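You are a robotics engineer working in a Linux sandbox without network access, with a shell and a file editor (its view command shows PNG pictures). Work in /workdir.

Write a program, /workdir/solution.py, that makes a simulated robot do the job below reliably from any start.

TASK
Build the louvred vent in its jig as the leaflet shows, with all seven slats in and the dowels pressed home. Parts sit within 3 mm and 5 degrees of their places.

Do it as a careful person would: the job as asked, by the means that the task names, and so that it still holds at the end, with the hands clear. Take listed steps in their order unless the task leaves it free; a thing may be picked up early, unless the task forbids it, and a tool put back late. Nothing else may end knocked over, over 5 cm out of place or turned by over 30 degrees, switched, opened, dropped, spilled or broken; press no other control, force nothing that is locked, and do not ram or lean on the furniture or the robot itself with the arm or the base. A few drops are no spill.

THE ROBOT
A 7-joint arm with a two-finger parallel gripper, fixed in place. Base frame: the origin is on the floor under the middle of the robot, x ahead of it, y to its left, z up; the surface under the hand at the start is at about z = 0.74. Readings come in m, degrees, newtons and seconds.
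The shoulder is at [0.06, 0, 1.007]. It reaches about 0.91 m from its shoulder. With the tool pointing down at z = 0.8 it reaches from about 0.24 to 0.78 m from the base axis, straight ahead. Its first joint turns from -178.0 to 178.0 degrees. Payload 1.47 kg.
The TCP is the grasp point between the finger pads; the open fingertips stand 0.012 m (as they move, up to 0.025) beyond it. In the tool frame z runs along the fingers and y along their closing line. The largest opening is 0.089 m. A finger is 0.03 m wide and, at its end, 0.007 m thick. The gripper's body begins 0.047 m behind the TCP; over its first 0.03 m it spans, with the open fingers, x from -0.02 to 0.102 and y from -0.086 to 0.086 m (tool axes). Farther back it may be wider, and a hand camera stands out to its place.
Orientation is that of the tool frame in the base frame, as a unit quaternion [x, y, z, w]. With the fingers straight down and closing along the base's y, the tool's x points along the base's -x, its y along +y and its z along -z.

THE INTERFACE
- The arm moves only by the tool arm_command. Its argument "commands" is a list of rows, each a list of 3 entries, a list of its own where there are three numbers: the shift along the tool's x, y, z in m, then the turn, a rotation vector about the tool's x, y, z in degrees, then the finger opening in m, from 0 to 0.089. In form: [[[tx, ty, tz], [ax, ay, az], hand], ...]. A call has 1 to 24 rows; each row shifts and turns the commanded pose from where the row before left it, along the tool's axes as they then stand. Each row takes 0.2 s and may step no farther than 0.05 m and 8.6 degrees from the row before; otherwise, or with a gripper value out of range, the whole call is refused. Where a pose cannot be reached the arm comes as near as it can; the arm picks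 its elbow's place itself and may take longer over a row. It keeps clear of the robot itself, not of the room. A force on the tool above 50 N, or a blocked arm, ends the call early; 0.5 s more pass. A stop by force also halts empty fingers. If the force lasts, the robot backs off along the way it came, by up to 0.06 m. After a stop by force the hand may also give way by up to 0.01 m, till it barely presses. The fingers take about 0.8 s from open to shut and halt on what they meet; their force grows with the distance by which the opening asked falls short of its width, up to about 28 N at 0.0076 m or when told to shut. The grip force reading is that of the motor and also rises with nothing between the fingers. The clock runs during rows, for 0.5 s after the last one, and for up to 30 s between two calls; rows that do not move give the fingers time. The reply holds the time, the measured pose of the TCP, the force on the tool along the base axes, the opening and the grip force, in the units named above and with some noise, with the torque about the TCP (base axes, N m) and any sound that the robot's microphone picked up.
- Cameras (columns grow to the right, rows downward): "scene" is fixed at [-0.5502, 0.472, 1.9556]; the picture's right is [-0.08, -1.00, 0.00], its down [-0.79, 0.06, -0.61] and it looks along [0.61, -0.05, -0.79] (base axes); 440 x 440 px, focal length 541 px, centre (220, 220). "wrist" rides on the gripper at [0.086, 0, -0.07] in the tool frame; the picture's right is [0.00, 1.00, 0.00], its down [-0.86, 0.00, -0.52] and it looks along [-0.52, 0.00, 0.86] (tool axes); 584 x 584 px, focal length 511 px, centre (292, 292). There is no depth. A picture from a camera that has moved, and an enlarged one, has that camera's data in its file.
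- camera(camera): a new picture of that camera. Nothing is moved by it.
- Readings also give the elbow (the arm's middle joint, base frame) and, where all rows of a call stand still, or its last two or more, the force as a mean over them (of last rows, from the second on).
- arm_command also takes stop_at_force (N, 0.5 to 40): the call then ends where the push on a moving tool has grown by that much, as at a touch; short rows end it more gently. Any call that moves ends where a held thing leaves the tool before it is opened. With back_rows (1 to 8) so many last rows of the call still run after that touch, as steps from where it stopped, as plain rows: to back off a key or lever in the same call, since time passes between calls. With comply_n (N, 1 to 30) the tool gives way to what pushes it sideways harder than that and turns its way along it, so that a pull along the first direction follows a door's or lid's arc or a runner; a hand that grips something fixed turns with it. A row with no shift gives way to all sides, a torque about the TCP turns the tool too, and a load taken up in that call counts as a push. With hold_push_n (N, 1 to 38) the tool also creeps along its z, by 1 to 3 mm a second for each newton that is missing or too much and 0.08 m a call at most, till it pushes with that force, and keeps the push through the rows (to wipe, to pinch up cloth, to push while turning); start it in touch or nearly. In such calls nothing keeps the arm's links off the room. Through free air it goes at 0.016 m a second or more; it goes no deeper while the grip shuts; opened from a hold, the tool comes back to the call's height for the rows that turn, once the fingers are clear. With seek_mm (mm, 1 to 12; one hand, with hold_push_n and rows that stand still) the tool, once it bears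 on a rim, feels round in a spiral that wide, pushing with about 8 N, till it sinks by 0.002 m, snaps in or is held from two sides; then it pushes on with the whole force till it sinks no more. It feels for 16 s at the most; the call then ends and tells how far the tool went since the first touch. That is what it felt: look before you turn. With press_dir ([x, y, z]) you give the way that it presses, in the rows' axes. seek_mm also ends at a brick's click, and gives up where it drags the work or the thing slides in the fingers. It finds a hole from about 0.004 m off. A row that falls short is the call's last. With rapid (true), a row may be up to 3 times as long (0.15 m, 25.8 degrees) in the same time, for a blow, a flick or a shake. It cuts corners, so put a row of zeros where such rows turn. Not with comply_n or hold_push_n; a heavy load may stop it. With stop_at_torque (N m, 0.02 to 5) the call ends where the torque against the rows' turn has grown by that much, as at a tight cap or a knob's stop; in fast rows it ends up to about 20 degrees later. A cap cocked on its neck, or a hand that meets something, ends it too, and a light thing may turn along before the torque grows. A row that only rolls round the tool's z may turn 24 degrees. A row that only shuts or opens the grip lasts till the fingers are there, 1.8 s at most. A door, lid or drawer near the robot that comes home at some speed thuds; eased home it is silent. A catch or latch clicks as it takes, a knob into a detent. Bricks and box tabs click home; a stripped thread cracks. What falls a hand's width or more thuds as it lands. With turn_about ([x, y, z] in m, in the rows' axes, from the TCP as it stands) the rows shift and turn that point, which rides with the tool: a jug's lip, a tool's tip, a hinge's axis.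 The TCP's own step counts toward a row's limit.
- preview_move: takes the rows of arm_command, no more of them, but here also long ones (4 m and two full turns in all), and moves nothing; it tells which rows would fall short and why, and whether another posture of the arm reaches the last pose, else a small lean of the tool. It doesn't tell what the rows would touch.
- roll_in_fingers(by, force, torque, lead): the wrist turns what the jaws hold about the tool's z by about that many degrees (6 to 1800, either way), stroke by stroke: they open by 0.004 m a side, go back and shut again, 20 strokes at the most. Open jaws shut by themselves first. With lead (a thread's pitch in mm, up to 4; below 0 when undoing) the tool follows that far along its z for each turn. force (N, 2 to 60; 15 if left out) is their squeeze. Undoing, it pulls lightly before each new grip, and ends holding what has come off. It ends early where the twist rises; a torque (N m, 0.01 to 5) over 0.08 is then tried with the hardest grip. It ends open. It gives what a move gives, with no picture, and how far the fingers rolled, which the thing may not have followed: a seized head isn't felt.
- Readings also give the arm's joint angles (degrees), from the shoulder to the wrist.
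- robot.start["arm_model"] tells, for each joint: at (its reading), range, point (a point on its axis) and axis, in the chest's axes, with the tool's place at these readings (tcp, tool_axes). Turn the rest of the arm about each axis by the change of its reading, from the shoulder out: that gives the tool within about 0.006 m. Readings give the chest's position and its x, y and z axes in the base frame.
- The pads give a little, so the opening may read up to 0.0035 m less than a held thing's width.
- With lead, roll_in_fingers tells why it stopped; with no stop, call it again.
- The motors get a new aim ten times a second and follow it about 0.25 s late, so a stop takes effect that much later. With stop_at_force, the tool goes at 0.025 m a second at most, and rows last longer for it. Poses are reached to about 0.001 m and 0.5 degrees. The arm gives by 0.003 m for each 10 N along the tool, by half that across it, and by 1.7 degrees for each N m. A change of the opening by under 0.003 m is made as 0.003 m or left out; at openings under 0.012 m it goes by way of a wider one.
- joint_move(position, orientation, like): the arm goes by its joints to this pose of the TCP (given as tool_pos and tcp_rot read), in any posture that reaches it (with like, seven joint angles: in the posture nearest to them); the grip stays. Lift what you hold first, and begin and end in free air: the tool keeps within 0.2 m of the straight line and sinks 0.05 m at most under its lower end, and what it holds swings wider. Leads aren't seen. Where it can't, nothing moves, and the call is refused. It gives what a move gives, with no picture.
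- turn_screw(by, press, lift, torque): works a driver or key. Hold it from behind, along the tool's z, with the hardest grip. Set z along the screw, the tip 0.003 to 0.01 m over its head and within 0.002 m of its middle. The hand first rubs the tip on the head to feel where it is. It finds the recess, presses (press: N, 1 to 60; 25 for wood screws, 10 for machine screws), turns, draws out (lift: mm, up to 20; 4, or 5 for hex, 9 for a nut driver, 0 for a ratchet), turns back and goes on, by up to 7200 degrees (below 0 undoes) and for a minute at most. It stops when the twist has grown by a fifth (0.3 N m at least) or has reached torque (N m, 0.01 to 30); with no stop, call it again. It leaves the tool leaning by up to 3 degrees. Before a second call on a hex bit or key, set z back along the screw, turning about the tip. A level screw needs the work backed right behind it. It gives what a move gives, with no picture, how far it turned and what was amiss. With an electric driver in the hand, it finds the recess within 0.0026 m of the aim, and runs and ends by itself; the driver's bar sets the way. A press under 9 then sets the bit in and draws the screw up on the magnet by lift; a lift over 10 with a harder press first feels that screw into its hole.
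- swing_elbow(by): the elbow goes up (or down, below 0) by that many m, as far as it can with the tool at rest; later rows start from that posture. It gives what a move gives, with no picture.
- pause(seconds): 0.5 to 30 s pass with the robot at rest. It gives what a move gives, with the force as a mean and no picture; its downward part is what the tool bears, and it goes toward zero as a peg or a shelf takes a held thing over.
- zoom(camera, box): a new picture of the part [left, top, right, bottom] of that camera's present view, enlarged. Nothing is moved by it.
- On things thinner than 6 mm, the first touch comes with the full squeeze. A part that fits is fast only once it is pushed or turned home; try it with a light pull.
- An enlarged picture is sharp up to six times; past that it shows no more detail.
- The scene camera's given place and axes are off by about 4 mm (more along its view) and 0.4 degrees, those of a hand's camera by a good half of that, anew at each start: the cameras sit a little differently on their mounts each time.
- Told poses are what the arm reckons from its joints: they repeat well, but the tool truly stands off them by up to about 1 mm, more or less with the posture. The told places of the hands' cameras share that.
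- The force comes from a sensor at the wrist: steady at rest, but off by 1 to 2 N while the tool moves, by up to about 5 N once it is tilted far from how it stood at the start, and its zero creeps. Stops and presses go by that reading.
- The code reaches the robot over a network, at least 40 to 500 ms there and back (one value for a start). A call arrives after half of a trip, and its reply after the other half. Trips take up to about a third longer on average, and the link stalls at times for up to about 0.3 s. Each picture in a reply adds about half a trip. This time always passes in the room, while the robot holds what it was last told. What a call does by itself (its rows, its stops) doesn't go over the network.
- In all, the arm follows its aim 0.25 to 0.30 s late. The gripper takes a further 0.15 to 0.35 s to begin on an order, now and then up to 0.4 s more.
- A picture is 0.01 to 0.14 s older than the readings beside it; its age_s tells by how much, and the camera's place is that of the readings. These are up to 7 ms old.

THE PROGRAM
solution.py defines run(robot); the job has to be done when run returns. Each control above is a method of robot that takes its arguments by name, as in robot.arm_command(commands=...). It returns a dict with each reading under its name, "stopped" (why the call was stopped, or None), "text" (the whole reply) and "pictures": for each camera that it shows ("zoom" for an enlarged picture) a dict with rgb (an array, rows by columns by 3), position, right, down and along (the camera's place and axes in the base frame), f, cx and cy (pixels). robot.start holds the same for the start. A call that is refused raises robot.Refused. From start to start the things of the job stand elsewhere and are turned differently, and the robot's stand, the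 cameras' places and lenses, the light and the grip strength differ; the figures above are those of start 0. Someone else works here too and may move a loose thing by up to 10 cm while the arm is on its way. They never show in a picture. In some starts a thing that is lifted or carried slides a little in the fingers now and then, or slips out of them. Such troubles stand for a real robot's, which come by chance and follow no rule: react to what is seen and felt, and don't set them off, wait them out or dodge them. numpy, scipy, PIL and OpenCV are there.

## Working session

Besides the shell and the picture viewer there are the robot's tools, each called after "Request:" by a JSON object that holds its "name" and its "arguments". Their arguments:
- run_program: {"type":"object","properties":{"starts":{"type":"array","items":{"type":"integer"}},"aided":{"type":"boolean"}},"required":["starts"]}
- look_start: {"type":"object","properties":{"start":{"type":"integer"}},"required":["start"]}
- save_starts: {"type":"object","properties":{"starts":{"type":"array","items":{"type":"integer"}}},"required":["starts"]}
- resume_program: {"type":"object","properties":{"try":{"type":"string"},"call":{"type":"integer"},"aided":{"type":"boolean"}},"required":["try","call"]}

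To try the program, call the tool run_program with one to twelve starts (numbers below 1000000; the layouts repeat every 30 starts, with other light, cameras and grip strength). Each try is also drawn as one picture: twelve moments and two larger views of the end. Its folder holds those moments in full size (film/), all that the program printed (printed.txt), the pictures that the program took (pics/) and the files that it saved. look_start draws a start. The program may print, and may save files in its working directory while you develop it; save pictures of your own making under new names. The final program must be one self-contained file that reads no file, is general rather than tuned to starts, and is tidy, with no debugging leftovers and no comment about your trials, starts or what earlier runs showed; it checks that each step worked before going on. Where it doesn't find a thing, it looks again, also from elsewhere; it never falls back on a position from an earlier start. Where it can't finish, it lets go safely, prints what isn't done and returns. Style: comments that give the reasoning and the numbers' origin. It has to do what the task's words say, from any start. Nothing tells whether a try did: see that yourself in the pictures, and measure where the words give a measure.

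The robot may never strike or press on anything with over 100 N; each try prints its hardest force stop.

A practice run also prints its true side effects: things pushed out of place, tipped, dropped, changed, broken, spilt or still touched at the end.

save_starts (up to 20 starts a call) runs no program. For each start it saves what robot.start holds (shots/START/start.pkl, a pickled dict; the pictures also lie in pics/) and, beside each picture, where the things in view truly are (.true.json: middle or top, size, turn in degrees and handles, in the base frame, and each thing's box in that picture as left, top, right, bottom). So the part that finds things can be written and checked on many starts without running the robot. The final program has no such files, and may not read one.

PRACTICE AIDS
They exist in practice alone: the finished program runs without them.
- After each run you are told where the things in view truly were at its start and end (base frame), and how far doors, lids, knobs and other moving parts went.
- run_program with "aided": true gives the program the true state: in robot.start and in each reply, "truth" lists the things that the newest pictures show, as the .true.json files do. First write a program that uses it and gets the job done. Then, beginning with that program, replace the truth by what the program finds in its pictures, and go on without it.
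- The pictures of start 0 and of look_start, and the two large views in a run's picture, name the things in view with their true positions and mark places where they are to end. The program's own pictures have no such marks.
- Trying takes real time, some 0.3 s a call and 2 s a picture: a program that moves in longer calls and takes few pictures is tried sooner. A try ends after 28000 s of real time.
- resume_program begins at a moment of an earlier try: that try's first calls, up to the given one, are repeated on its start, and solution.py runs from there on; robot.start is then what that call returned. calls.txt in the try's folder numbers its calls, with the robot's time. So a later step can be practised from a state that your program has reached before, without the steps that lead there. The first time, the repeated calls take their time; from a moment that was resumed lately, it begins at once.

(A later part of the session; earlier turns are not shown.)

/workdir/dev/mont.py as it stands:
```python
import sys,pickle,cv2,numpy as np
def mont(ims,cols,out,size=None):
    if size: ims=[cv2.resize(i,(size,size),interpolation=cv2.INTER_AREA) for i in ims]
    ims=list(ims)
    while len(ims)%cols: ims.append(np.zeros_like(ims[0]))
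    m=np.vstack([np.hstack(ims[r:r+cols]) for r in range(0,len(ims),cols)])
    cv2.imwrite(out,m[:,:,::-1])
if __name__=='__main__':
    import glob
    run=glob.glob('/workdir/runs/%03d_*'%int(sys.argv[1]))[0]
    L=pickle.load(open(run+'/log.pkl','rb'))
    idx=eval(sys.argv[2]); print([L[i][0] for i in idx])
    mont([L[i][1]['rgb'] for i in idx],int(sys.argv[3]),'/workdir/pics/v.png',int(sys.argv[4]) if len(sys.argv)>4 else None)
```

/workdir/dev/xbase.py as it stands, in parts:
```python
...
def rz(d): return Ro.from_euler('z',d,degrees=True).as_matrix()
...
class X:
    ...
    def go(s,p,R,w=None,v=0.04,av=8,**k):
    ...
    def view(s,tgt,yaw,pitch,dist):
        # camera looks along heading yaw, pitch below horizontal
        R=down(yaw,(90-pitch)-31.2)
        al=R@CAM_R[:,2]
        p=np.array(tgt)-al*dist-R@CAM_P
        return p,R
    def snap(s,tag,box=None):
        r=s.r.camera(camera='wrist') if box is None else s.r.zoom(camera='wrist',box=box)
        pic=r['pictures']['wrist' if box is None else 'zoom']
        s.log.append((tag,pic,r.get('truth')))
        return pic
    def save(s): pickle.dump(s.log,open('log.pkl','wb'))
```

View /workdir/pics/v.png

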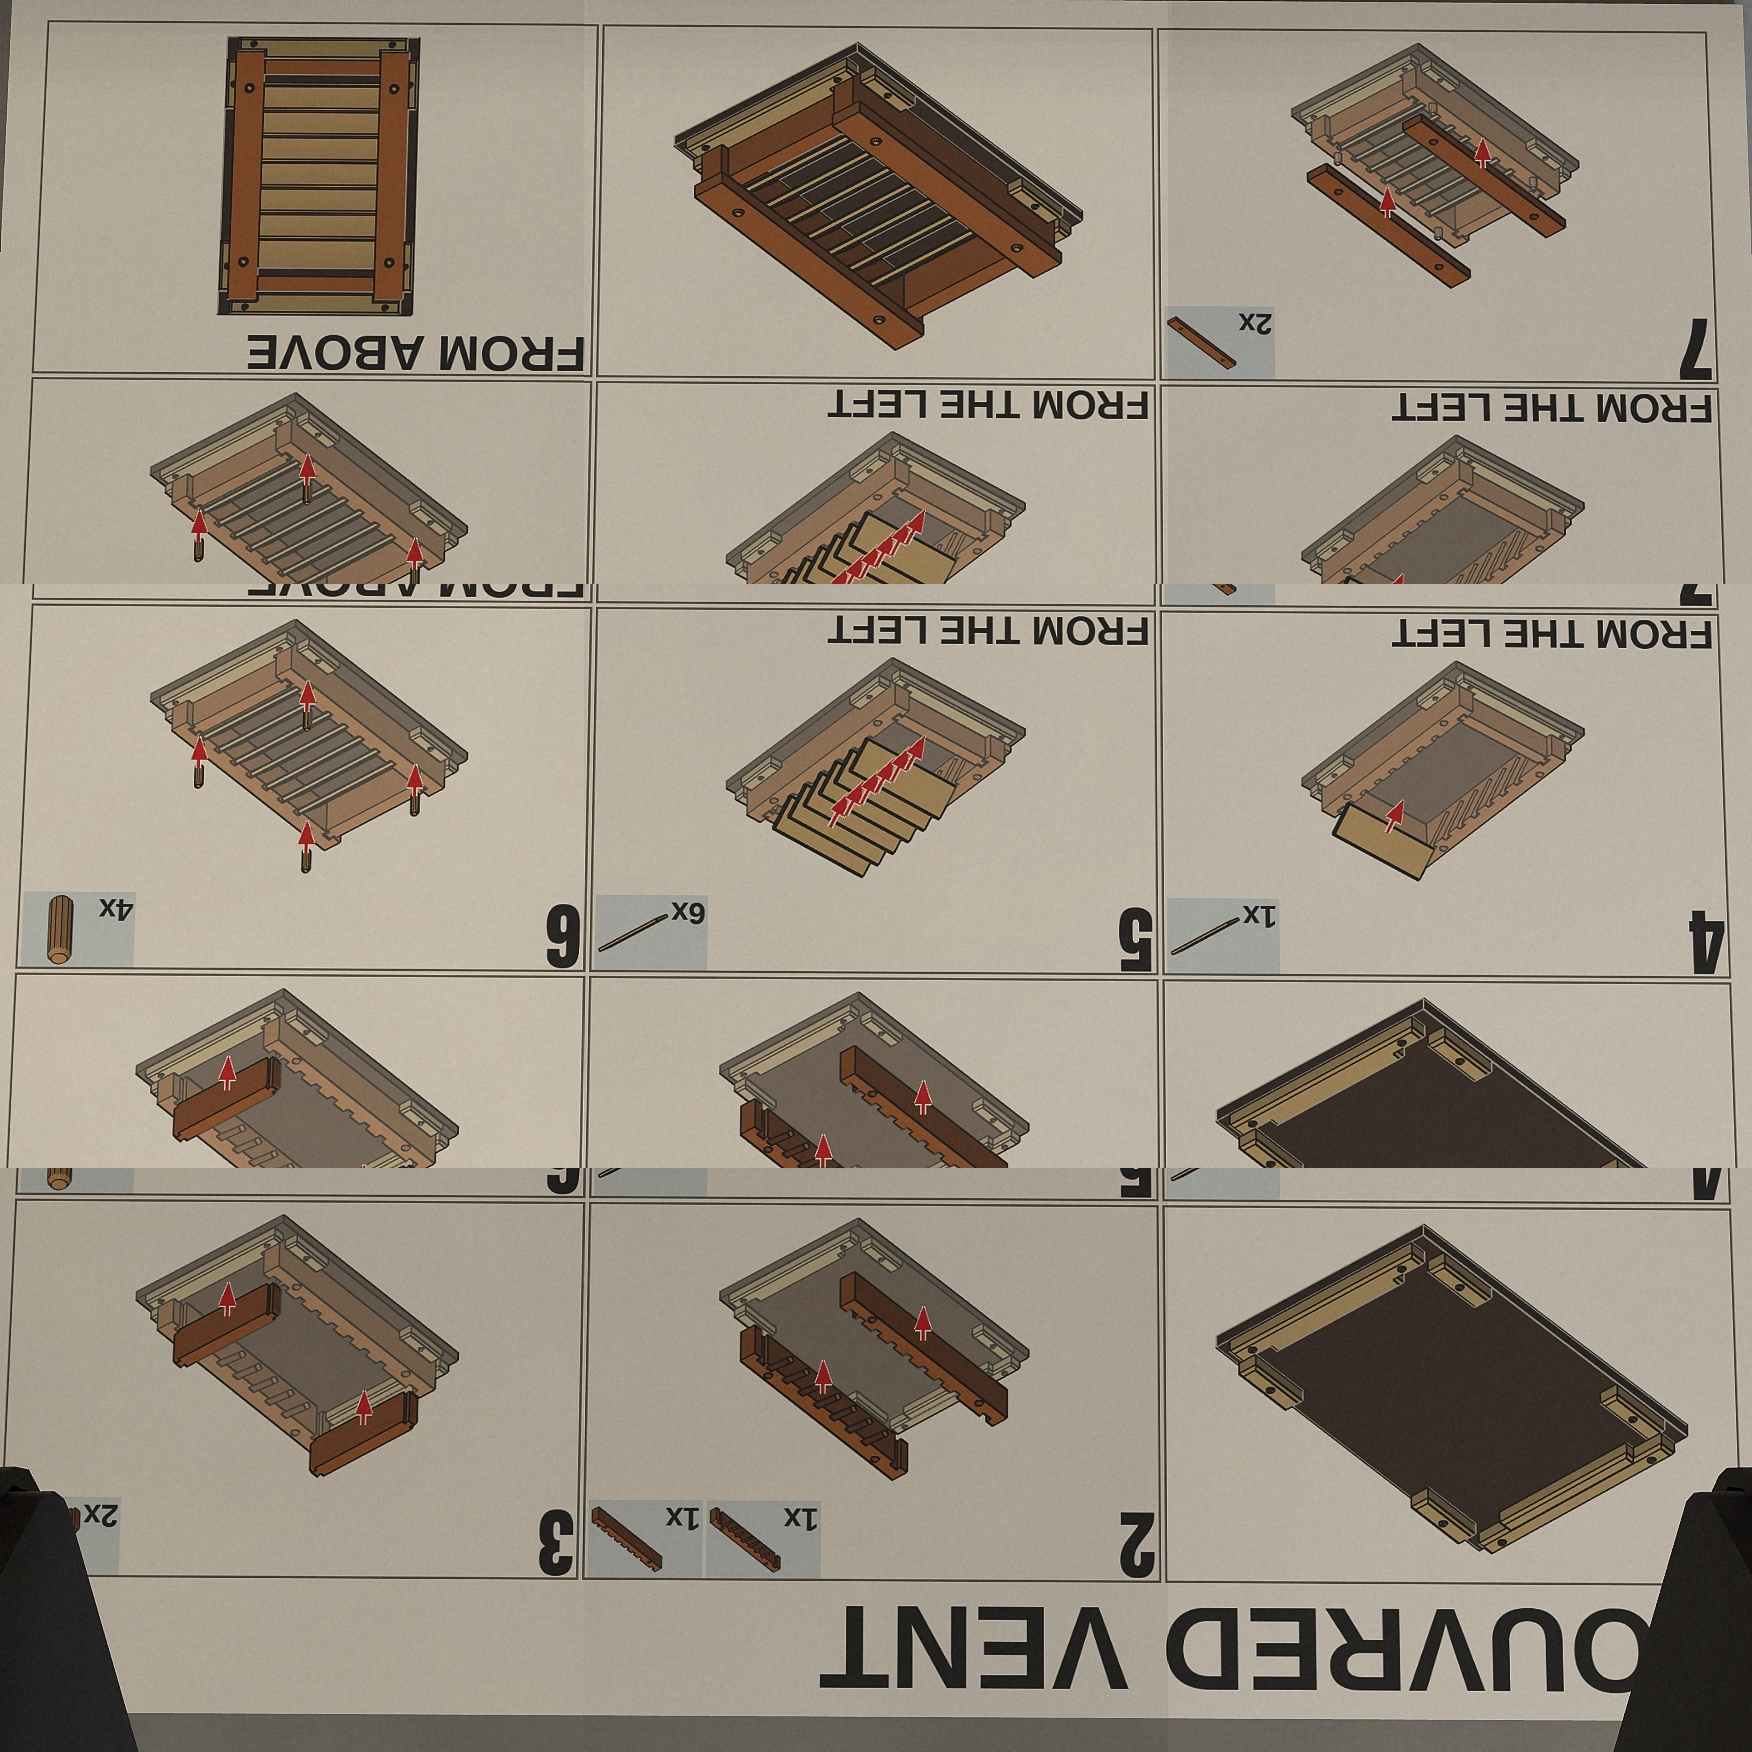

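```bash
cd /workdir; python3 - <<'E'
import pickle,cv2,numpy as np
L=pickle.load(open('runs/004_start2/log.pkl','rb'))
def crop(i,x0,y0,w=400,h=330): return cv2.resize(L[i][1]['rgb'][y0:y0+h,x0:x0+w][::-1,::-1],None,fx=1.6,fy=1.6,interpolation=cv2.INTER_CUBIC)
ims=[crop(9,20,30,520,380)[:, :],]
a=[crop(8,100,30),crop(6,100,20),crop(2,80,30,420,330)[:,:640],crop(1,120,20)]
m=np.vstack([np.hstack(a[:2]),np.hstack(a[2:])])
m=np.clip(m.astype(float)*1.35,0,255).astype(np.uint8)
cv2.imwrite('pics/v.png',m[:,:,::-1])
E
python3 - <<'E'
import pickle,cv2,numpy as np,sys
sys.path.insert(0,'/workdir/dev')
from mont import mont
L=pickle.load(open('/workdir/runs/004_start2/log.pkl','rb'))
mont([L[i][1]['rgb'] for i in range(11,15)],2,'/workdir/pics/v2.png')
E
```

```text
(no output)
```

View /workdir/pics/v.png

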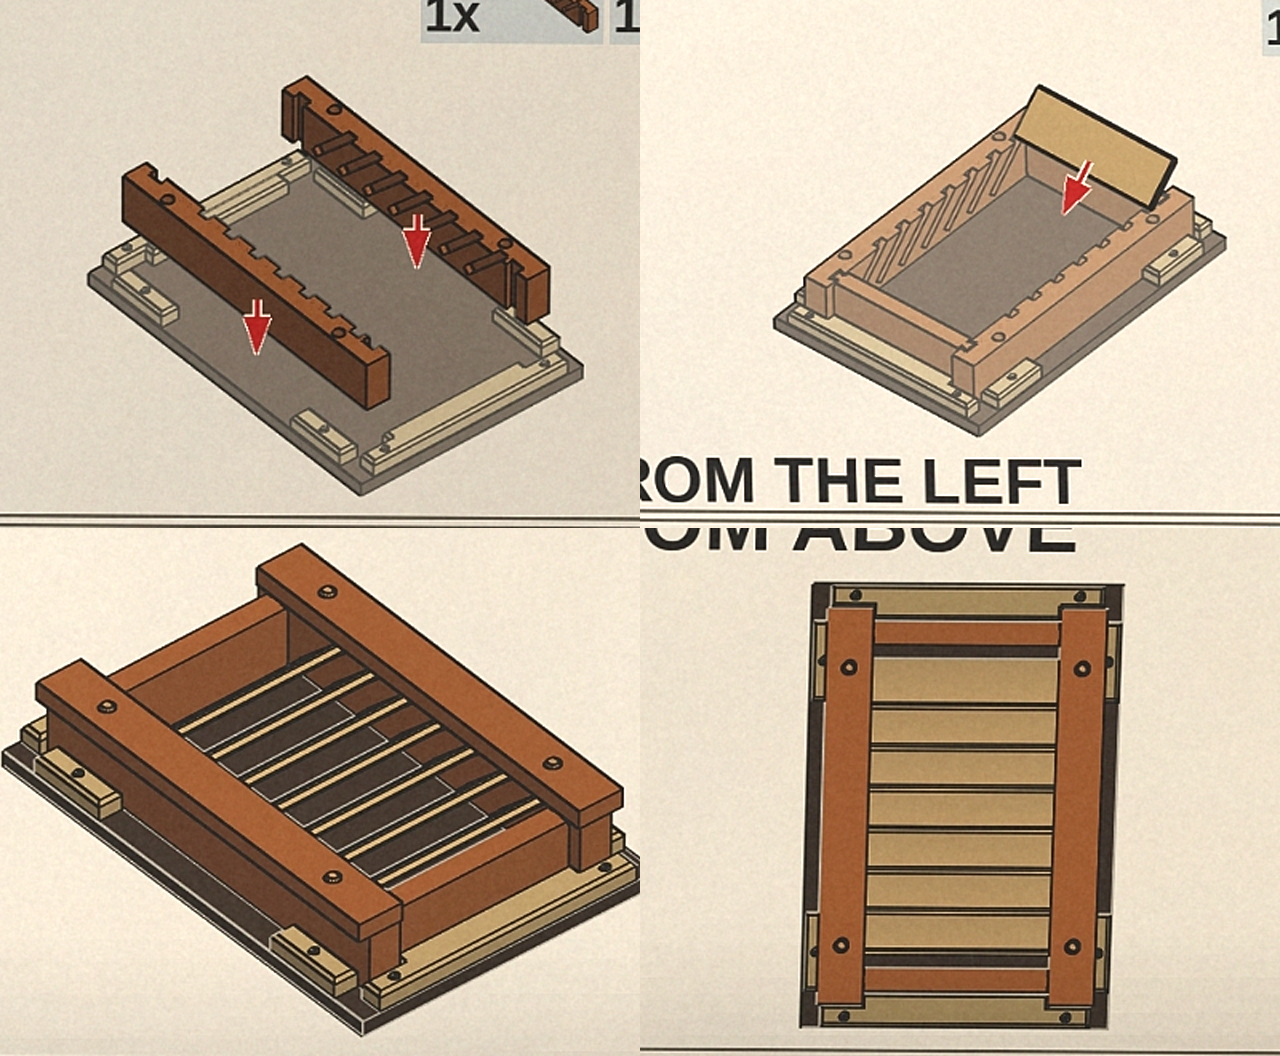

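View /workdir/pics/v2.png

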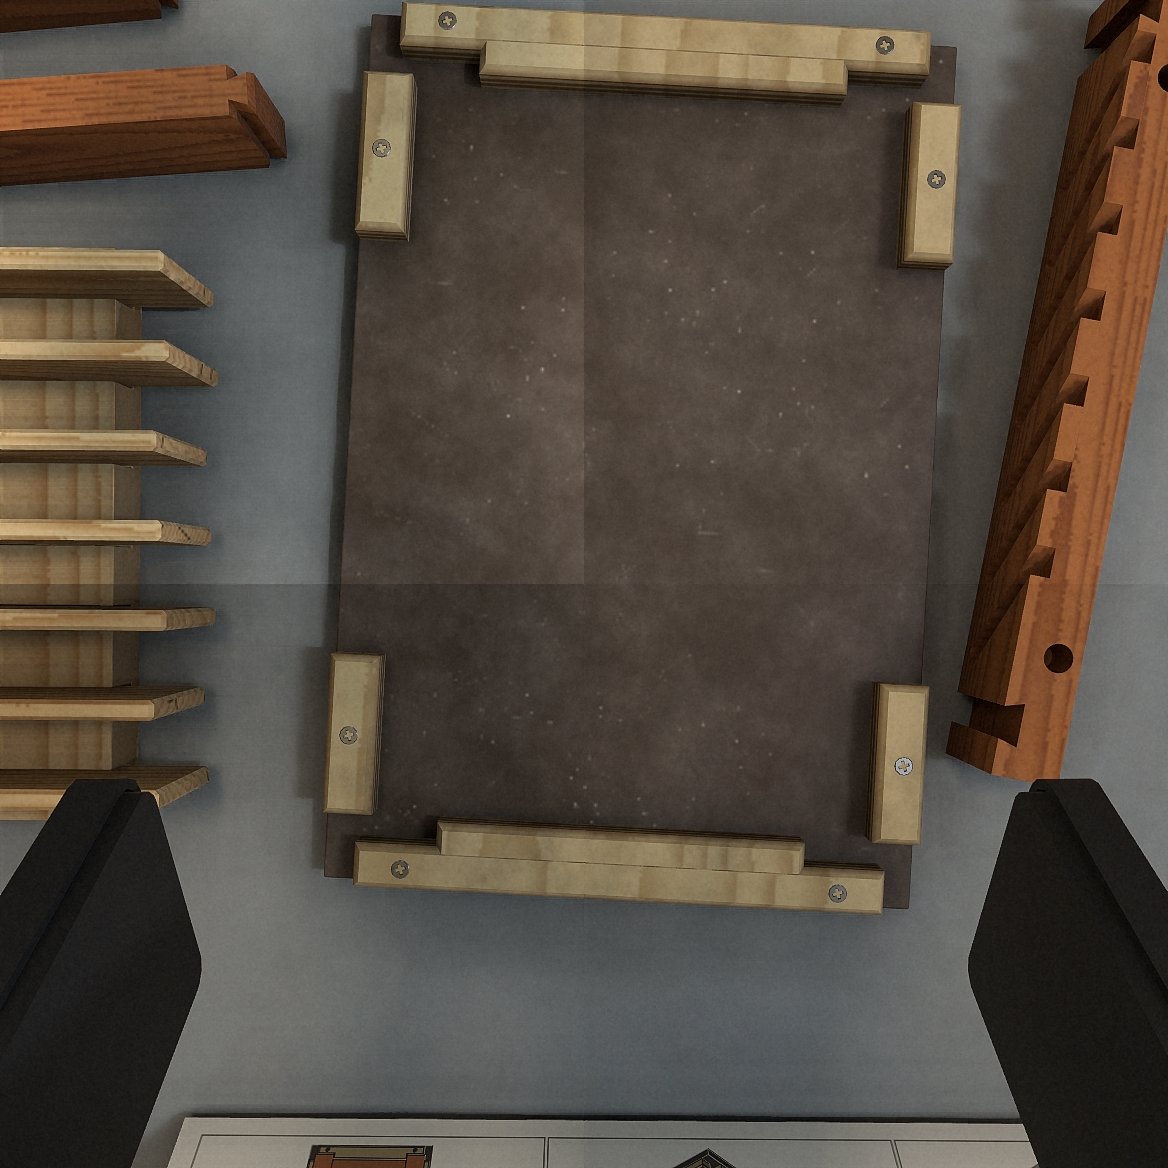

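```bash
cd /workdir; cat dev/xbase.py > solution.py; cat >> solution.py <<'E'
def run(robot):
    x=X(robot)
    def at(tag,tgt,pts,hw):
        pic=x.snap(tag)
        for q in pts:
            d=np.array(q)-pic['position']; z=d@pic['along']
            u=pic['cx']+pic['f']*(d@pic['right'])/z; v=pic['cy']+pic['f']*(d@pic['down'])/z
            u=min(max(u,hw),584-hw); v=min(max(v,hw),584-hw)
            x.snap(tag+'z',[int(u-hw),int(v-hw),int(u-hw)+2*hw,int(v-hw)+2*hw])
    def mv(p,R):
        try: x.last=robot.joint_move(position=list(p),orientation=list(Ro.from_matrix(R).as_quat()),like=[0,-10,0,110,0,80,0]); print('jm',x.last['joint angles'],x.last['time_s'],(x.p-p)*1e3)
        except robot.Refused as e: print('ref',e); x.go(p,R)
    J=np.array([0.485,0.04,0.76])
    cs=[J+[a,b,0] for a in(-0.13,0.13) for b in (-0.085,0.085)]
    for yaw,pitch,d in[(0,62,0.36),(70,65,0.34),(-70,65,0.34),(0,90,0.3),(110,75,0.32),(-120,75,0.32)]:
        p,R=x.view(J,yaw,pitch,d); mv(p,R); at('jig',J,cs,73)
    # jamb 1
    c=np.array([0.411,0.221,0.786]); u=rz(172)[:,0]
    for s in(-0.12,0,0.12):
        p,R=x.view(c+u*s,-8,90,0.2); mv(p,R); at('jtop',c,[c+u*(s+k) for k in(0,)],100)
    for s in(-0.09,0,0.09):
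        t=c+u*s-[0,0,0.023]
        p,R=x.view(t,82,38,0.22); mv(p,R); at('jside',t,[t+u*k for k in(-0.03,0.03)],100)
    # rail
    c=np.array([0.339,-0.163,0.786]); u=rz(7)[:,1]
    for s in(-0.07,0.07):
        p,R=x.view(c+u*s,7,90,0.2); mv(p,R); at('rtop',c,[c+u*s],50)
    t=c+u*0.07-[0,0,0.023]; p,R=x.view(t,-83,40,0.2); mv(p,R); at('rend',t,[t],70)
    t=np.array([0.461,-0.186,0.773])+rz(-87)[:,0]*-0.0765; p,R=x.view(t,-87,40,0.2); mv(p,R); at('send',t,[t],90)
    t=np.array([0.461,-0.186,0.798])+rz(-87)[:,0]*-0.07; p,R=x.view(t,3,90,0.2); mv(p,R); at('stop',t,[t],60)
    t=np.array([0.372,-0.345,0.745]); p,R=x.view(t,-40,90,0.2); mv(p,R); at('dowel',t,[t],50)
    c=np.array([0.41,0.365,0.754]); u=rz(9)[:,0]
    p,R=x.view(J,0,62,0.36); mv(p,R)
    for s in(-0.12,0.12):
        p,R=x.view(c+u*s,9,90,0.22); mv(p,R); at('ctop',c,[c+u*s],90)
    x.save()
E
```

```text
(no output)
```

Request:
{"name": "run_program", "arguments": {"starts": [2]}}

```text
start 2: the program ran to its end; ended at 98 s after 84 calls; force stops 3, the hardest at 73 N; side effects: none; picture: runs/005_start2/film.png
truly, at the start (base frame, m): jamb middle [0.411, 0.221, 0.763], turned 172.0 degrees; end rail middle [0.283, -0.209, 0.763], turned -172.0 degrees; cover strip middle [0.41, 0.365, 0.747], turned 9.0 degrees; jamb middle [0.486, 0.516, 0.763], turned -175.0 degrees; end rail middle [0.339, -0.163, 0.763], turned 7.0 degrees; cover strip middle [0.44, 0.447, 0.747], turned 2.0 degrees; slat middle [0.585, -0.178, 0.773], turned -87.0 degrees; slat middle [0.554, -0.181, 0.773], turned -87.0 degrees; slat middle [0.523, -0.179, 0.773], turned -87.0 degrees; slat middle [0.492, -0.182, 0.773], turned -87.0 degrees; slat middle [0.461, -0.186, 0.773], turned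 -87.0 degrees; slat middle [0.43, -0.183, 0.773], turned -87.0 degrees; slat middle [0.399, -0.187, 0.773], turned -87.0 degrees; dowel middle [0.372, -0.345, 0.745], turned -161.0 degrees; slat block middle [0.492, -0.182, 0.752], turned -87.0 degrees; leaflet middle [0.804, 0.11, 0.873], turned -87.0 degrees
truly, at the end (base frame, m): jamb middle [0.411, 0.221, 0.763], turned 172.0 degrees; end rail middle [0.283, -0.209, 0.763], turned -172.0 degrees; cover strip middle [0.41, 0.365, 0.747], turned 9.0 degrees; jamb middle [0.486, 0.516, 0.763], turned -175.0 degrees; end rail middle [0.384, -0.049, 0.772], turned 180.0 degrees; cover strip middle [0.44, 0.447, 0.747], turned 2.0 degrees; slat middle [0.649, -0.153, 0.773], turned -106.0 degrees; slat middle [0.619, -0.145, 0.773], turned -107.0 degrees; slat middle [0.59, -0.135, 0.773], turned -106.0 degrees; slat middle [0.559, -0.13, 0.773], turned -106.0 degrees; slat middle [0.527, -0.129, 0.773], turned -106.0 degrees; slat middle [0.474, -0.22, 0.769], turned -101.0 degrees; slat middle [0.462, -0.128, 0.773], turned -106.0 degrees; dowel middle [0.372, -0.345, 0.745], turned -161.0 degrees; leaflet middle [0.804, 0.11, 0.873], turned -87.0 degrees
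jm [-78.0, 76.3, 125.8, 127.5, -53.1, 109.4, -119.7] 4.3 [ 0.3341 -0.4     0.3141]
jm [-84.8, -44.9, 66.7, 123.5, 34.9, 79.5, 77.2] 10.9 [-0.2202 -0.2624  0.2032]
jm [93.6, -37.8, -67.8, 122.7, -29.6, 74.8, -71.1] 17.2 [-0.0202  0.3624  0.2032]
jm [-40.0, 84.5, 112.8, 76.1, -63.3, 135.9, -127.0] 23.7 [ 0.0018 -0.2     0.1138]
jm [-66.1, -30.5, 67.3, 127.4, 14.8, 60.1, 62.6] 30.4 [ 0.0697 -0.2338  0.2457]
jm [33.8, -14.5, -30.2, 131.5, 7.8, 52.4, -60.7] 35.6 [-0.1853  0.1049 -0.2543]
jm [-18.2, 88.2, 106.4, 60.6, -68.5, 123.2, -118.4] 42.0 [-0.0684  0.8778 -0.0862]
jm [-37.4, 84.2, 99.1, 98.4, -52.3, 107.0, -103.2] 45.2 [ 0.4638 -0.023   0.3138]
jm [-48.6, 72.6, 96.8, 124.4, -41.0, 89.4, -97.1] 47.5 [-0.5041  0.0762 -0.0862]
jm [62.6, 3.6, -51.4, 135.2, 35.3, 41.0, 82.7] 53.8 [ 0.4088 -0.4442 -0.1208]
jm [-46.3, -26.4, 61.2, 149.5, 58.5, 52.5, 70.8] 58.1 [ 0.1329  0.1302 -0.0208]
ref it found no way there; nothing moved
go [0.3123 0.1657 0.8637] err [ 0.457   0.1047 -0.4208] [0.2879 0.2811 0.0245] q [-14.6, -40.2, 41.1, 165.0, 58.3, 52.9, 79.9] F [0.3, 0.0, 0.1] t 61.4
jm [42.9, 78.5, -96.9, 112.3, 46.1, 98.1, 100.1] 66.4 [ 0.5482 -0.0551  0.5138]
jm [67.2, 79.3, -100.6, 123.7, 46.2, 105.1, 110.5] 69.5 [ 0.3099  0.0884 -0.2862]
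jm [41.9, 10.4, -58.1, 146.2, -6.0, 75.9, 4.2] 73.5 [-104.9221  -56.3275  -40.4942]
jm [44.3, -5.9, -44.8, 141.1, -32.3, 47.0, -70.2] 76.9 [ 0.5006 -0.6463  0.3058]
jm [42.8, 80.1, -98.1, 89.9, 53.2, 116.1, 120.4] 82.4 [ 0.4163 -0.6509  0.3138]
jm [-2.1, 78.0, -86.8, 75.6, 57.5, 114.4, 138.2] 85.7 [ 0.5045  1.1106 -0.4862]
jm [-5.4, 54.1, -34.6, 88.2, 12.3, 117.8, 76.5] 89.2 [ -58.6659 -221.8    -179.4859]
jm [-8.1, 50.8, -27.0, 92.8, 9.0, 114.6, 64.1] 90.8 [   1.6823 -515.147   -55.5862]
ref it found no way there; nothing moved
go [0.5653 0.3896 0.87  ] err [-32.3629 -57.5912  -2.1862] [-5.83    1.1473 -8.5535] q [51.0, 74.3, -76.4, 43.6, 76.4, 124.9, 175.1] F [0.1, -1.0, 0.1] t 96.8
```

```bash
cd /workdir; python3 - <<'E'
import pickle
L=pickle.load(open('runs/005_start2/log.pkl','rb'))
print([(i,l[0]) for i,l in enumerate(L)])
E
python3 dev/mont.py 5 '[31,33,35,37,38,40,41,43,44,46,48,56]' 4 440
```

```text
[(0, 'jig'), (1, 'jigz'), (2, 'jigz'), (3, 'jigz'), (4, 'jigz'), (5, 'jig'), (6, 'jigz'), (7, 'jigz'), (8, 'jigz'), (9, 'jigz'), (10, 'jig'), (11, 'jigz'), (12, 'jigz'), (13, 'jigz'), (14, 'jigz'), (15, 'jig'), (16, 'jigz'), (17, 'jigz'), (18, 'jigz'), (19, 'jigz'), (20, 'jig'), (21, 'jigz'), (22, 'jigz'), (23, 'jigz'), (24, 'jigz'), (25, 'jig'), (26, 'jigz'), (27, 'jigz'), (28, 'jigz'), (29, 'jigz'), (30, 'jtop'), (31, 'jtopz'), (32, 'jtop'), (33, 'jtopz'), (34, 'jtop'), (35, 'jtopz'), (36, 'jside'), (37, 'jsidez'), (38, 'jsidez'), (39, 'jside'), (40, 'jsidez'), (41, 'jsidez'), (42, 'jside'), (43, 'jsidez'), (44, 'jsidez'), (45, 'rtop'), (46, 'rtopz'), (47, 'rtop'), (48, 'rtopz'), (49, 'rend'), (50, 'rendz'), (51, 'send'), (52, 'sendz'), (53, 'stop'), (54, 'stopz'), (55, 'dowel'), (56, 'dowelz'), (57, 'ctop'), (58, 'ctopz'), (59, 'ctop'), (60, 'ctopz')]
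['jtopz', 'jtopz', 'jtopz', 'jsidez', 'jsidez', 'jsidez', 'jsidez', 'jsidez', 'jsidez', 'rtopz', 'rtopz', 'dowelz']
```

View /workdir/pics/v.png

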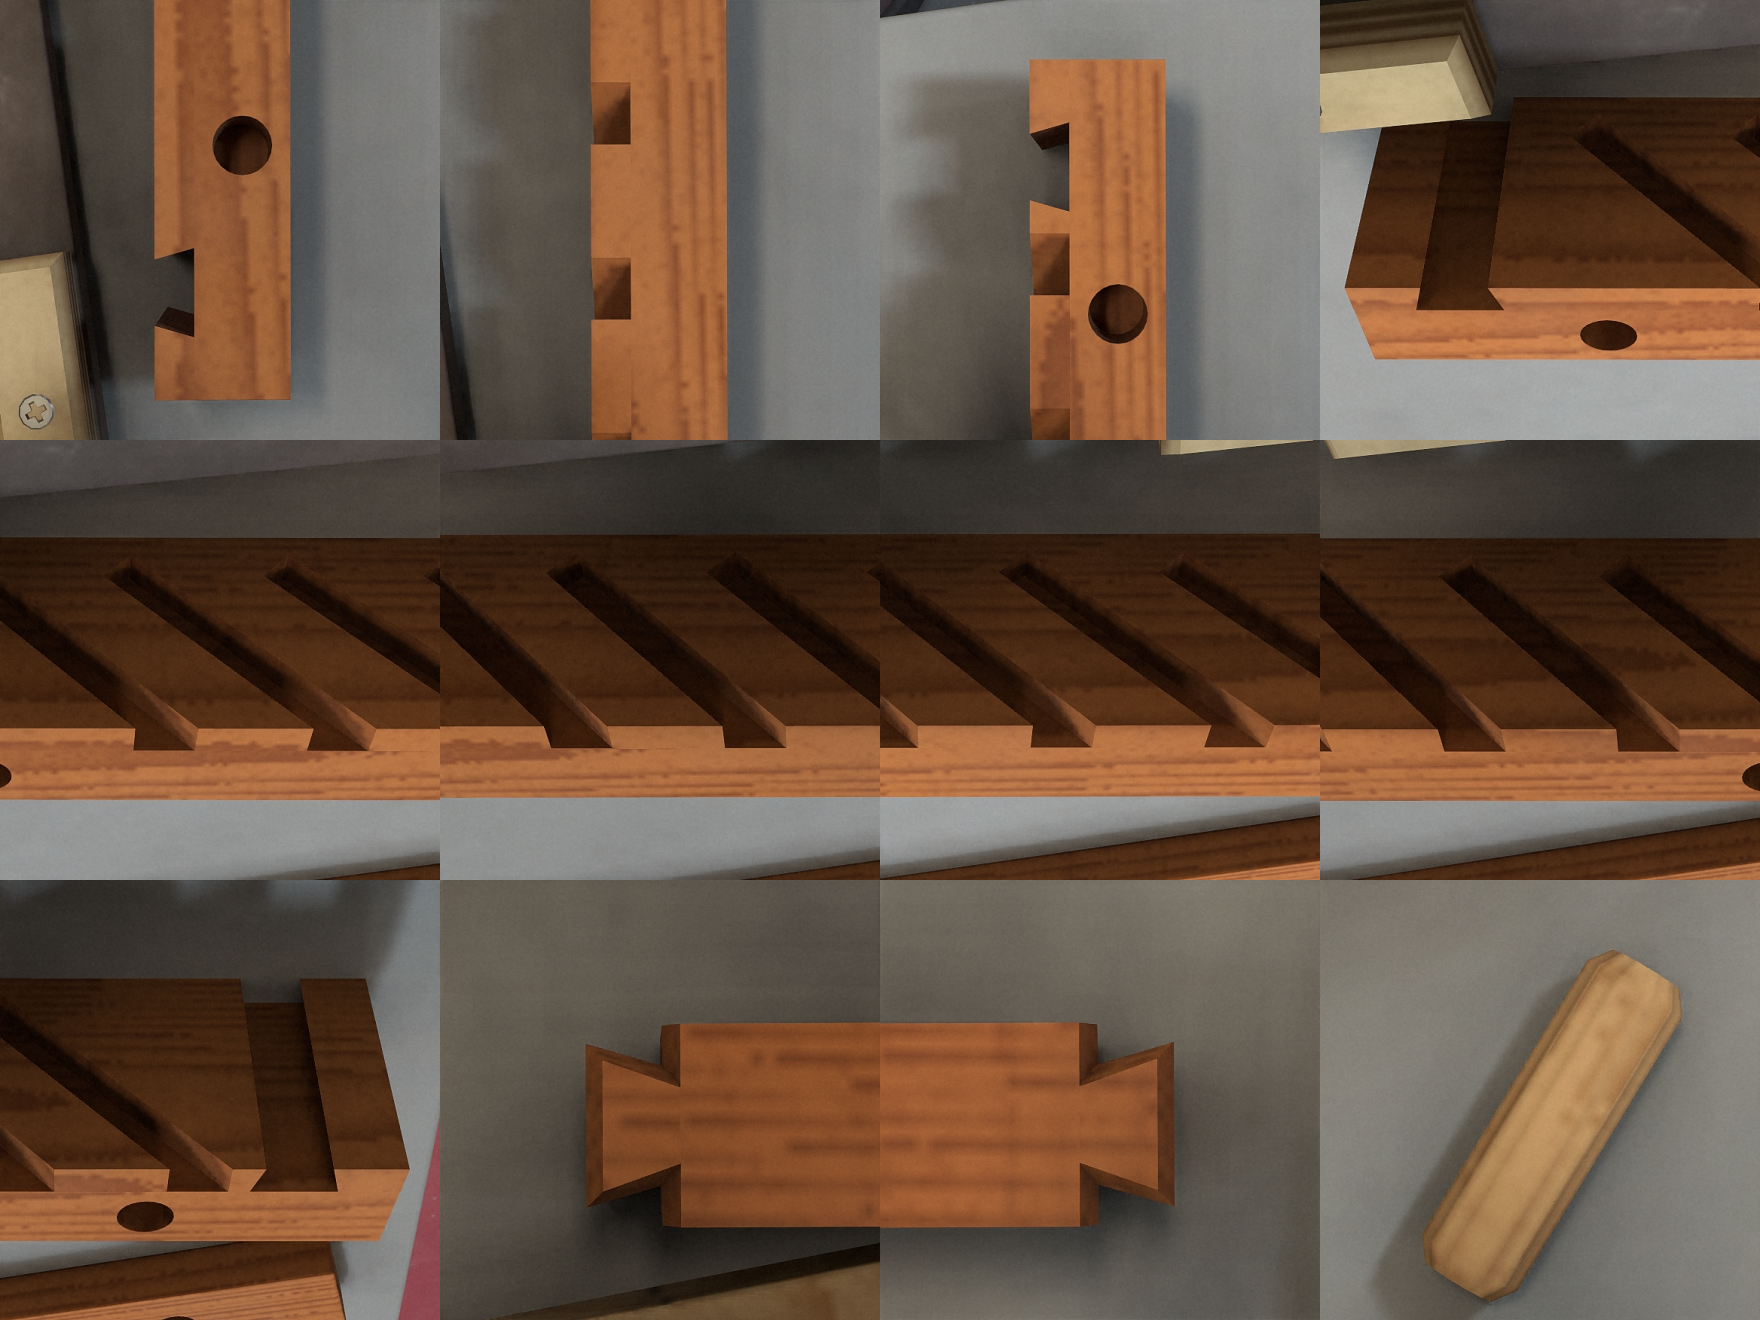

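```bash
cd /workdir; cat > dev/meas.py <<'E'
import pickle,cv2,numpy as np,glob
from scipy.spatial.transform import Rotation as Ro
from scipy.optimize import least_squares
np.set_printoptions(precision=4,suppress=True,linewidth=200)
def load(n): return pickle.load(open(glob.glob('/workdir/runs/%03d_*'%n)[0]+'/log.pkl','rb'))
def cam(pic,c=np.zeros(6)):
    R=np.array([pic['right'],pic['down'],pic['along']]).T; R=Ro.from_matrix(R).as_matrix()
    return np.array(pic['position'])+R@c[:3], R@Ro.from_rotvec(c[3:]).as_matrix()
def proj(pic,P,c=np.zeros(6)):
    p,R=cam(pic,c); d=(P-p)@R
    return np.stack([pic['cx']+pic['f']*d[...,0]/d[...,2],pic['cy']+pic['f']*d[...,1]/d[...,2]],-1)
def back(pic,uv,z,c=np.zeros(6)):
    p,R=cam(pic,c); d=R@np.array([(uv[0]-pic['cx'])/pic['f'],(uv[1]-pic['cy'])/pic['f'],1]); return p+d*(z-p[2])/d[2]
def ortho(pic,o,u,v,ru,rv,res,c=np.zeros(6)):
    a=np.arange(ru[0],ru[1],res); b=np.arange(rv[0],rv[1],res)
    P=o+a[None,:,None]*u+b[:,None,None]*v
    q=(proj(pic,P,c)-0.5).astype(np.float32)
    return cv2.remap(pic['rgb'],q[...,0],q[...,1],cv2.INTER_LINEAR)
def rz(d): return Ro.from_euler('z',d,degrees=True).as_matrix()
E
python3 - <<'E'
import sys; sys.path.insert(0,'/workdir/dev')
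from meas import *
L4=load(4); pic=L4[10][1]
S=np.array([(447,20),(885,45),(381,148),(936,179),(348,735),(903,766),(399,869),(838,893)])/2
P=np.array([back(pic,s,0.765) for s in S]); c0=P.mean(0); print(c0); print((P-c0)@rz(3))
L=load(5)
obs=[];tiles=[]
for i in range(30):
    if L[i][0]!='jigz': continue
    pic=L[i][1]
    for k,p in enumerate(P):
        uv=proj(pic,p)
        if not (40<uv[0]<544 and 40<uv[1]<544): continue
        res=1e-4
        o=ortho(pic,p,np.array([1,0,0.]),np.array([0,1.,0]),(-.009,.009),(-.009,.009),res).astype(np.float32)
        s=cv2.GaussianBlur(o,(0,0),1.5); ch=(s[...,0]-s[...,2])/(s.sum(-1)+10)
        gx=cv2.Sobel(ch,cv2.CV_32F,1,0);gy=cv2.Sobel(ch,cv2.CV_32F,0,1)
        best=None
        for r in(29,30,31,32):
            K=np.zeros((81,81,2),np.float32);yy,xx=np.mgrid[-40:41,-40:41];rr=np.hypot(xx,yy)+1e-9;w=np.exp(-(rr-r)**2/2)
            sc=(cv2.filter2D(gx,-1,(w*xx/rr).astype(np.float32))+cv2.filter2D(gy,-1,(w*yy/rr).astype(np.float32)))/w.sum()
            y,x=np.unravel_index(sc.argmax(),sc.shape)
            if best is None or sc[y,x]>best[0]: best=(sc[y,x],x,y,r)
        s_,x,y,r=best
        q=p+[x*res-.009,y*res-.009,0]
        if s_>0.04: obs.append((i,k,proj(pic,q)))
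        t=o.astype(np.uint8).copy(); cv2.circle(t,(x,y),r,(255,0,0)); cv2.putText(t,'%.2f %d'%(s_,r),(2,14),0,.5,(0,255,0)); tiles.append(t[:180,:180])
from mont import mont
mont(tiles,10,'/workdir/pics/v.png',110)
def f(x):
    Q=x[6:].reshape(-1,3)
    return np.concatenate([(proj(L[i][1],Q[k],x[:6])-uv) for i,k,uv in obs])
r=least_squares(f,np.r_[np.zeros(6),P.ravel()],loss='soft_l1',x_scale=1e-3)
print(r.x[:3]*1e3,np.degrees(r.x[3:6])); Q=r.x[6:].reshape(-1,3); c0=Q.mean(0); print(c0)
e=Q[6]+Q[7]-Q[0]-Q[1]; yaw=np.degrees(np.arctan2(e[1],e[0])); print(yaw); print((Q-c0)@rz(yaw)*1e3)
res=r.fun.reshape(-1,2)
for v in range(6): m=[j for j,o in enumerate(obs) if o[0]//5==v]; print(v,res[m].mean(0),res[m].std(0),len(m))
pickle.dump((r.x[:6],c0,yaw),open('/workdir/dev/cal5.pkl','wb'))
E
```

```text
[0.4513 0.0592 0.765 ]
[[-0.1642 -0.0736  0.    ]
 [-0.1549  0.091   0.    ]
 [-0.1161 -0.0984  0.    ]
 [-0.1046  0.1103  0.    ]
 [ 0.1048 -0.1104  0.    ]
 [ 0.116   0.0983  0.    ]
 [ 0.1552 -0.0911  0.    ]
 [ 0.1638  0.074   0.    ]]
[-1.1649 -1.8704  2.1889] [-0.0642  0.2374 -0.0389]
[0.4524 0.0601 0.7639]
-0.12254116810280037
[[-162.7568  -77.8124   -5.5554]
 [-150.9414   76.9863    7.8705]
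 [-111.8324 -104.9717    1.4108]
 [-112.1754  103.3173    0.903 ]
 [ 108.0316 -104.5519    1.8638]
 [ 115.9344  107.8585   -9.5468]
 [ 156.9231  -82.4043    1.8566]
 [ 156.8168   81.5781    1.1976]]
0 [0.1146 1.1097] [0.9856 0.6575] 5
1 [ 0.5215 -0.3642] [1.4379 0.2626] 5
2 [ 0.6525 -0.4222] [0.6217 0.2689] 3
3 [-1.2331  0.5528] [0.3279 1.1819] 3
4 [0.9194 0.4752] [0.6301 0.5398] 4
5 [-0.8251 -0.6264] [0.8748 0.214 ] 4
```

View /workdir/pics/v.png

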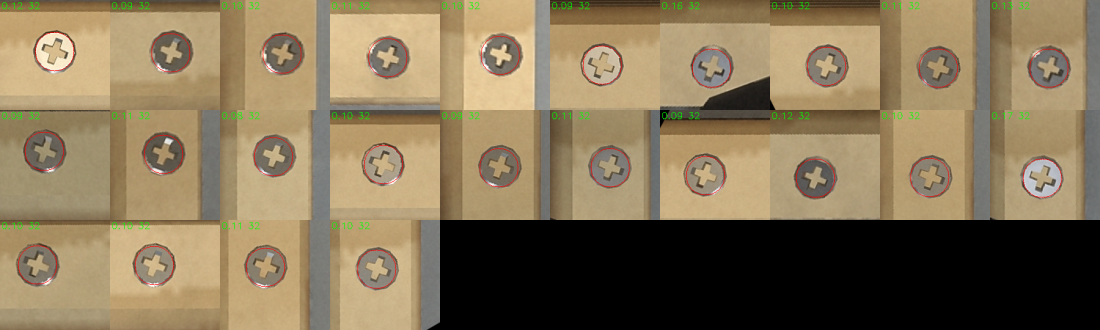

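```bash
cd /workdir; cat > dev/m2.py <<'E'
import sys; sys.path.insert(0,'/workdir/dev')
from meas import *
L=load(5)
def model(g): 
    a,b,c,d=g; return np.array([(sx*a,sy*b,0) for sx in(-1,1) for sy in(-1,1)]+[(sx*c,sy*d,0) for sx in(-1,1) for sy in(-1,1)])
c=np.array([-1.16e-3,-1.87e-3,2.19e-3,-0.0011,0.0041,-0.0007])
P=model([.157,.082,.112,.104])+[0.4524,0.0601,0.7653]
obs=[]
for i in range(30):
    pic=L[i][1]
    for k,p in enumerate(P):
        uv=proj(pic,p,c)
        if not (40<uv[0]<544 and 40<uv[1]<544): continue
        res=1e-4
        o=ortho(pic,p,np.array([1,0,0.]),np.array([0,1.,0]),(-.009,.009),(-.009,.009),res,c).astype(np.float32)
        s=cv2.GaussianBlur(o,(0,0),1.5); ch=(s[...,0]-s[...,2])/(s.sum(-1)+10)
        gx=cv2.Sobel(ch,cv2.CV_32F,1,0);gy=cv2.Sobel(ch,cv2.CV_32F,0,1)
        r=34
        yy,xx=np.mgrid[-45:46,-45:46];rr=np.hypot(xx,yy)+1e-9;w=np.exp(-(rr-r)**2/4)
        sc=(cv2.filter2D(gx,-1,(w*xx/rr).astype(np.float32))+cv2.filter2D(gy,-1,(w*yy/rr).astype(np.float32)))/w.sum()
        y,x=np.unravel_index(sc.argmax(),sc.shape)
        q=p+[x*res-.009,y*res-.009,0]
        if np.linalg.norm(q-p)<0.002: obs.append((i,k,proj(pic,q,c),pic['f']/np.linalg.norm(p-pic['position'])/1000))
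def f(x):
    Q=model(x[10:14])@rz(x[9]*1000).T+x[6:9]
    return np.concatenate([(proj(L[i][1],Q[k],x[:6])-uv)/s for i,k,uv,s in obs])
r=least_squares(f,np.r_[c,0.4524,0.0601,0.7653,0,.157,.082,.112,.104],loss='soft_l1',f_scale=.2,x_scale=1e-3)
print(r.x[:3]*1e3,np.degrees(r.x[3:6]),r.x[6:]*1e3)
res=r.fun.reshape(-1,2)
for v in range(6): m=[j for j,o in enumerate(obs) if o[0]//5==v]; print(v,res[m].mean(0),res[m].std(0),len(m))
pickle.dump((r.x[:6],r.x[6:9],r.x[9]*1000),open('/workdir/dev/cal5.pkl','wb'))
E
python3 dev/m2.py
cat >> dev/meas.py <<'E'
def grid(im,ru,rv,res,step=0.005,gain=1.0):
    im=np.clip(im*gain,0,255).astype(np.uint8).copy()
    for a in np.arange(np.ceil(ru[0]/step)*step,ru[1],step):
        x=int(round((a-ru[0])/res)); im[::4,min(x,im.shape[1]-1)]=(0,255,255); cv2.putText(im,'%d'%round(a*1e3),(x+1,10),0,.35,(255,255,0))
    for b in np.arange(np.ceil(rv[0]/step)*step,rv[1],step):
        y=int(round((b-rv[0])/res)); im[min(y,im.shape[0]-1),::4]=(0,255,255); cv2.putText(im,'%d'%round(b*1e3),(1,y-1),0,.35,(255,255,0))
    return im
def hcat(ims):
    h=max(i.shape[0] for i in ims); return np.hstack([np.pad(i,((0,h-i.shape[0]),(0,4),(0,0))) for i in ims])
def vcat(ims):
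    w=max(i.shape[1] for i in ims); return np.vstack([np.pad(i,((0,4),(0,w-i.shape[1]),(0,0))) for i in ims])
def show(im,f='v'): cv2.imwrite('/workdir/pics/%s.png'%f,im[:,:,::-1])
E
python3 - <<'E'
import sys; sys.path.insert(0,'/workdir/dev')
from meas import *
L=load(5); c,J,yaw=pickle.load(open('/workdir/dev/cal5.pkl','rb')); R=rz(yaw)
ims=[]
for i in range(30):
    if L[i][0]=='jigz':
        pic=L[i][1]; q=(back(pic,(292,292),J[2],c)-J)@R; print(i,q[:2]*1e3,(cam(pic,c)[0]-J)@R*1e3)
ru=(-.175,-.075);rv=(.055,.125)
for i in (17,2,7,12):
    ims.append(grid(ortho(L[i][1],J,R[:,0],R[:,1],ru,rv,1.25e-4,c),ru,rv,1.25e-4))
show(vcat([hcat(ims[:2]),hcat(ims[2:])]))
E
```

```text
[-1.6468 -2.3027  3.468 ] [-0.1605  0.3116 -0.3463] [476.3165  59.2794 765.3823   0.3255 132.3474  81.5464 135.3573 103.4841]
0 [-0.2761  0.3681] [0.6575 0.3898] 7
1 [-0.0545 -0.0149] [0.4544 0.2175] 7
2 [ 0.1351 -0.264 ] [0.8643 0.2347] 6
3 [-0.2807  0.046 ] [0.3517 0.2819] 7
4 [0.1779 0.01  ] [0.0993 0.2771] 6
5 [-0.2255 -0.1667] [0.4169 0.2795] 5
1 [-122.1116 -101.8743] [-160.9306  -19.6351  308.5832]
2 [-122.7342   62.6912] [-160.9317  -19.7356  308.5835]
3 [ 130.5524 -101.6294] [-160.9312  -19.6355  308.5835]
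4 [129.4669  63.5008] [-160.9311  -19.6354  308.5834]
6 [-118.983  -106.1842] [ -40.3617 -155.2186  298.7075]
7 [-119.633    58.9358] [ -40.3613 -155.1178  298.7072]
8 [ 122.801  -102.0719] [ -40.3619 -155.2183  298.7073]
9 [132.8441  59.3056] [ -40.362  -155.2184  298.7074]
11 [-119.0578  -98.0166] [-41.4252 116.1786 298.805 ]
12 [-119.422    67.2427] [-41.4248 116.1789 298.8048]
13 [133.5349 -97.3834] [-41.3247 116.1782 298.8047]
14 [121.5474  63.1521] [-41.3246 116.1781 298.8047]
16 [-117.3557 -102.11  ] [  6.3651 -20.2768 291.2568]
17 [-116.8679   62.9463] [  6.3658 -20.2772 291.3566]
18 [ 132.5337 -101.8843] [  6.3663 -20.277  291.2562]
19 [132.8705  63.1886] [  6.3658 -20.2768 291.2564]
21 [-100.1985  -99.2957] [ 38.6332 -97.4956 299.9748]
22 [-117.1184   60.4299] [ 38.6334 -97.4945 300.0747]
23 [ 135.6884 -104.208 ] [ 38.6333 -97.4945 299.9747]
24 [126.1402  57.1279] [ 38.6333 -97.4945 299.9747]
26 [-116.0187  -99.0358] [ 49.0247  54.0079 299.8689]
27 [-99.8721  56.9789] [ 49.0254  54.1081 299.869 ]
28 [122.1608 -91.0347] [ 49.0254  54.1079 299.8689]
29 [130.5612  55.6844] [ 49.025   54.1078 299.7689]
```

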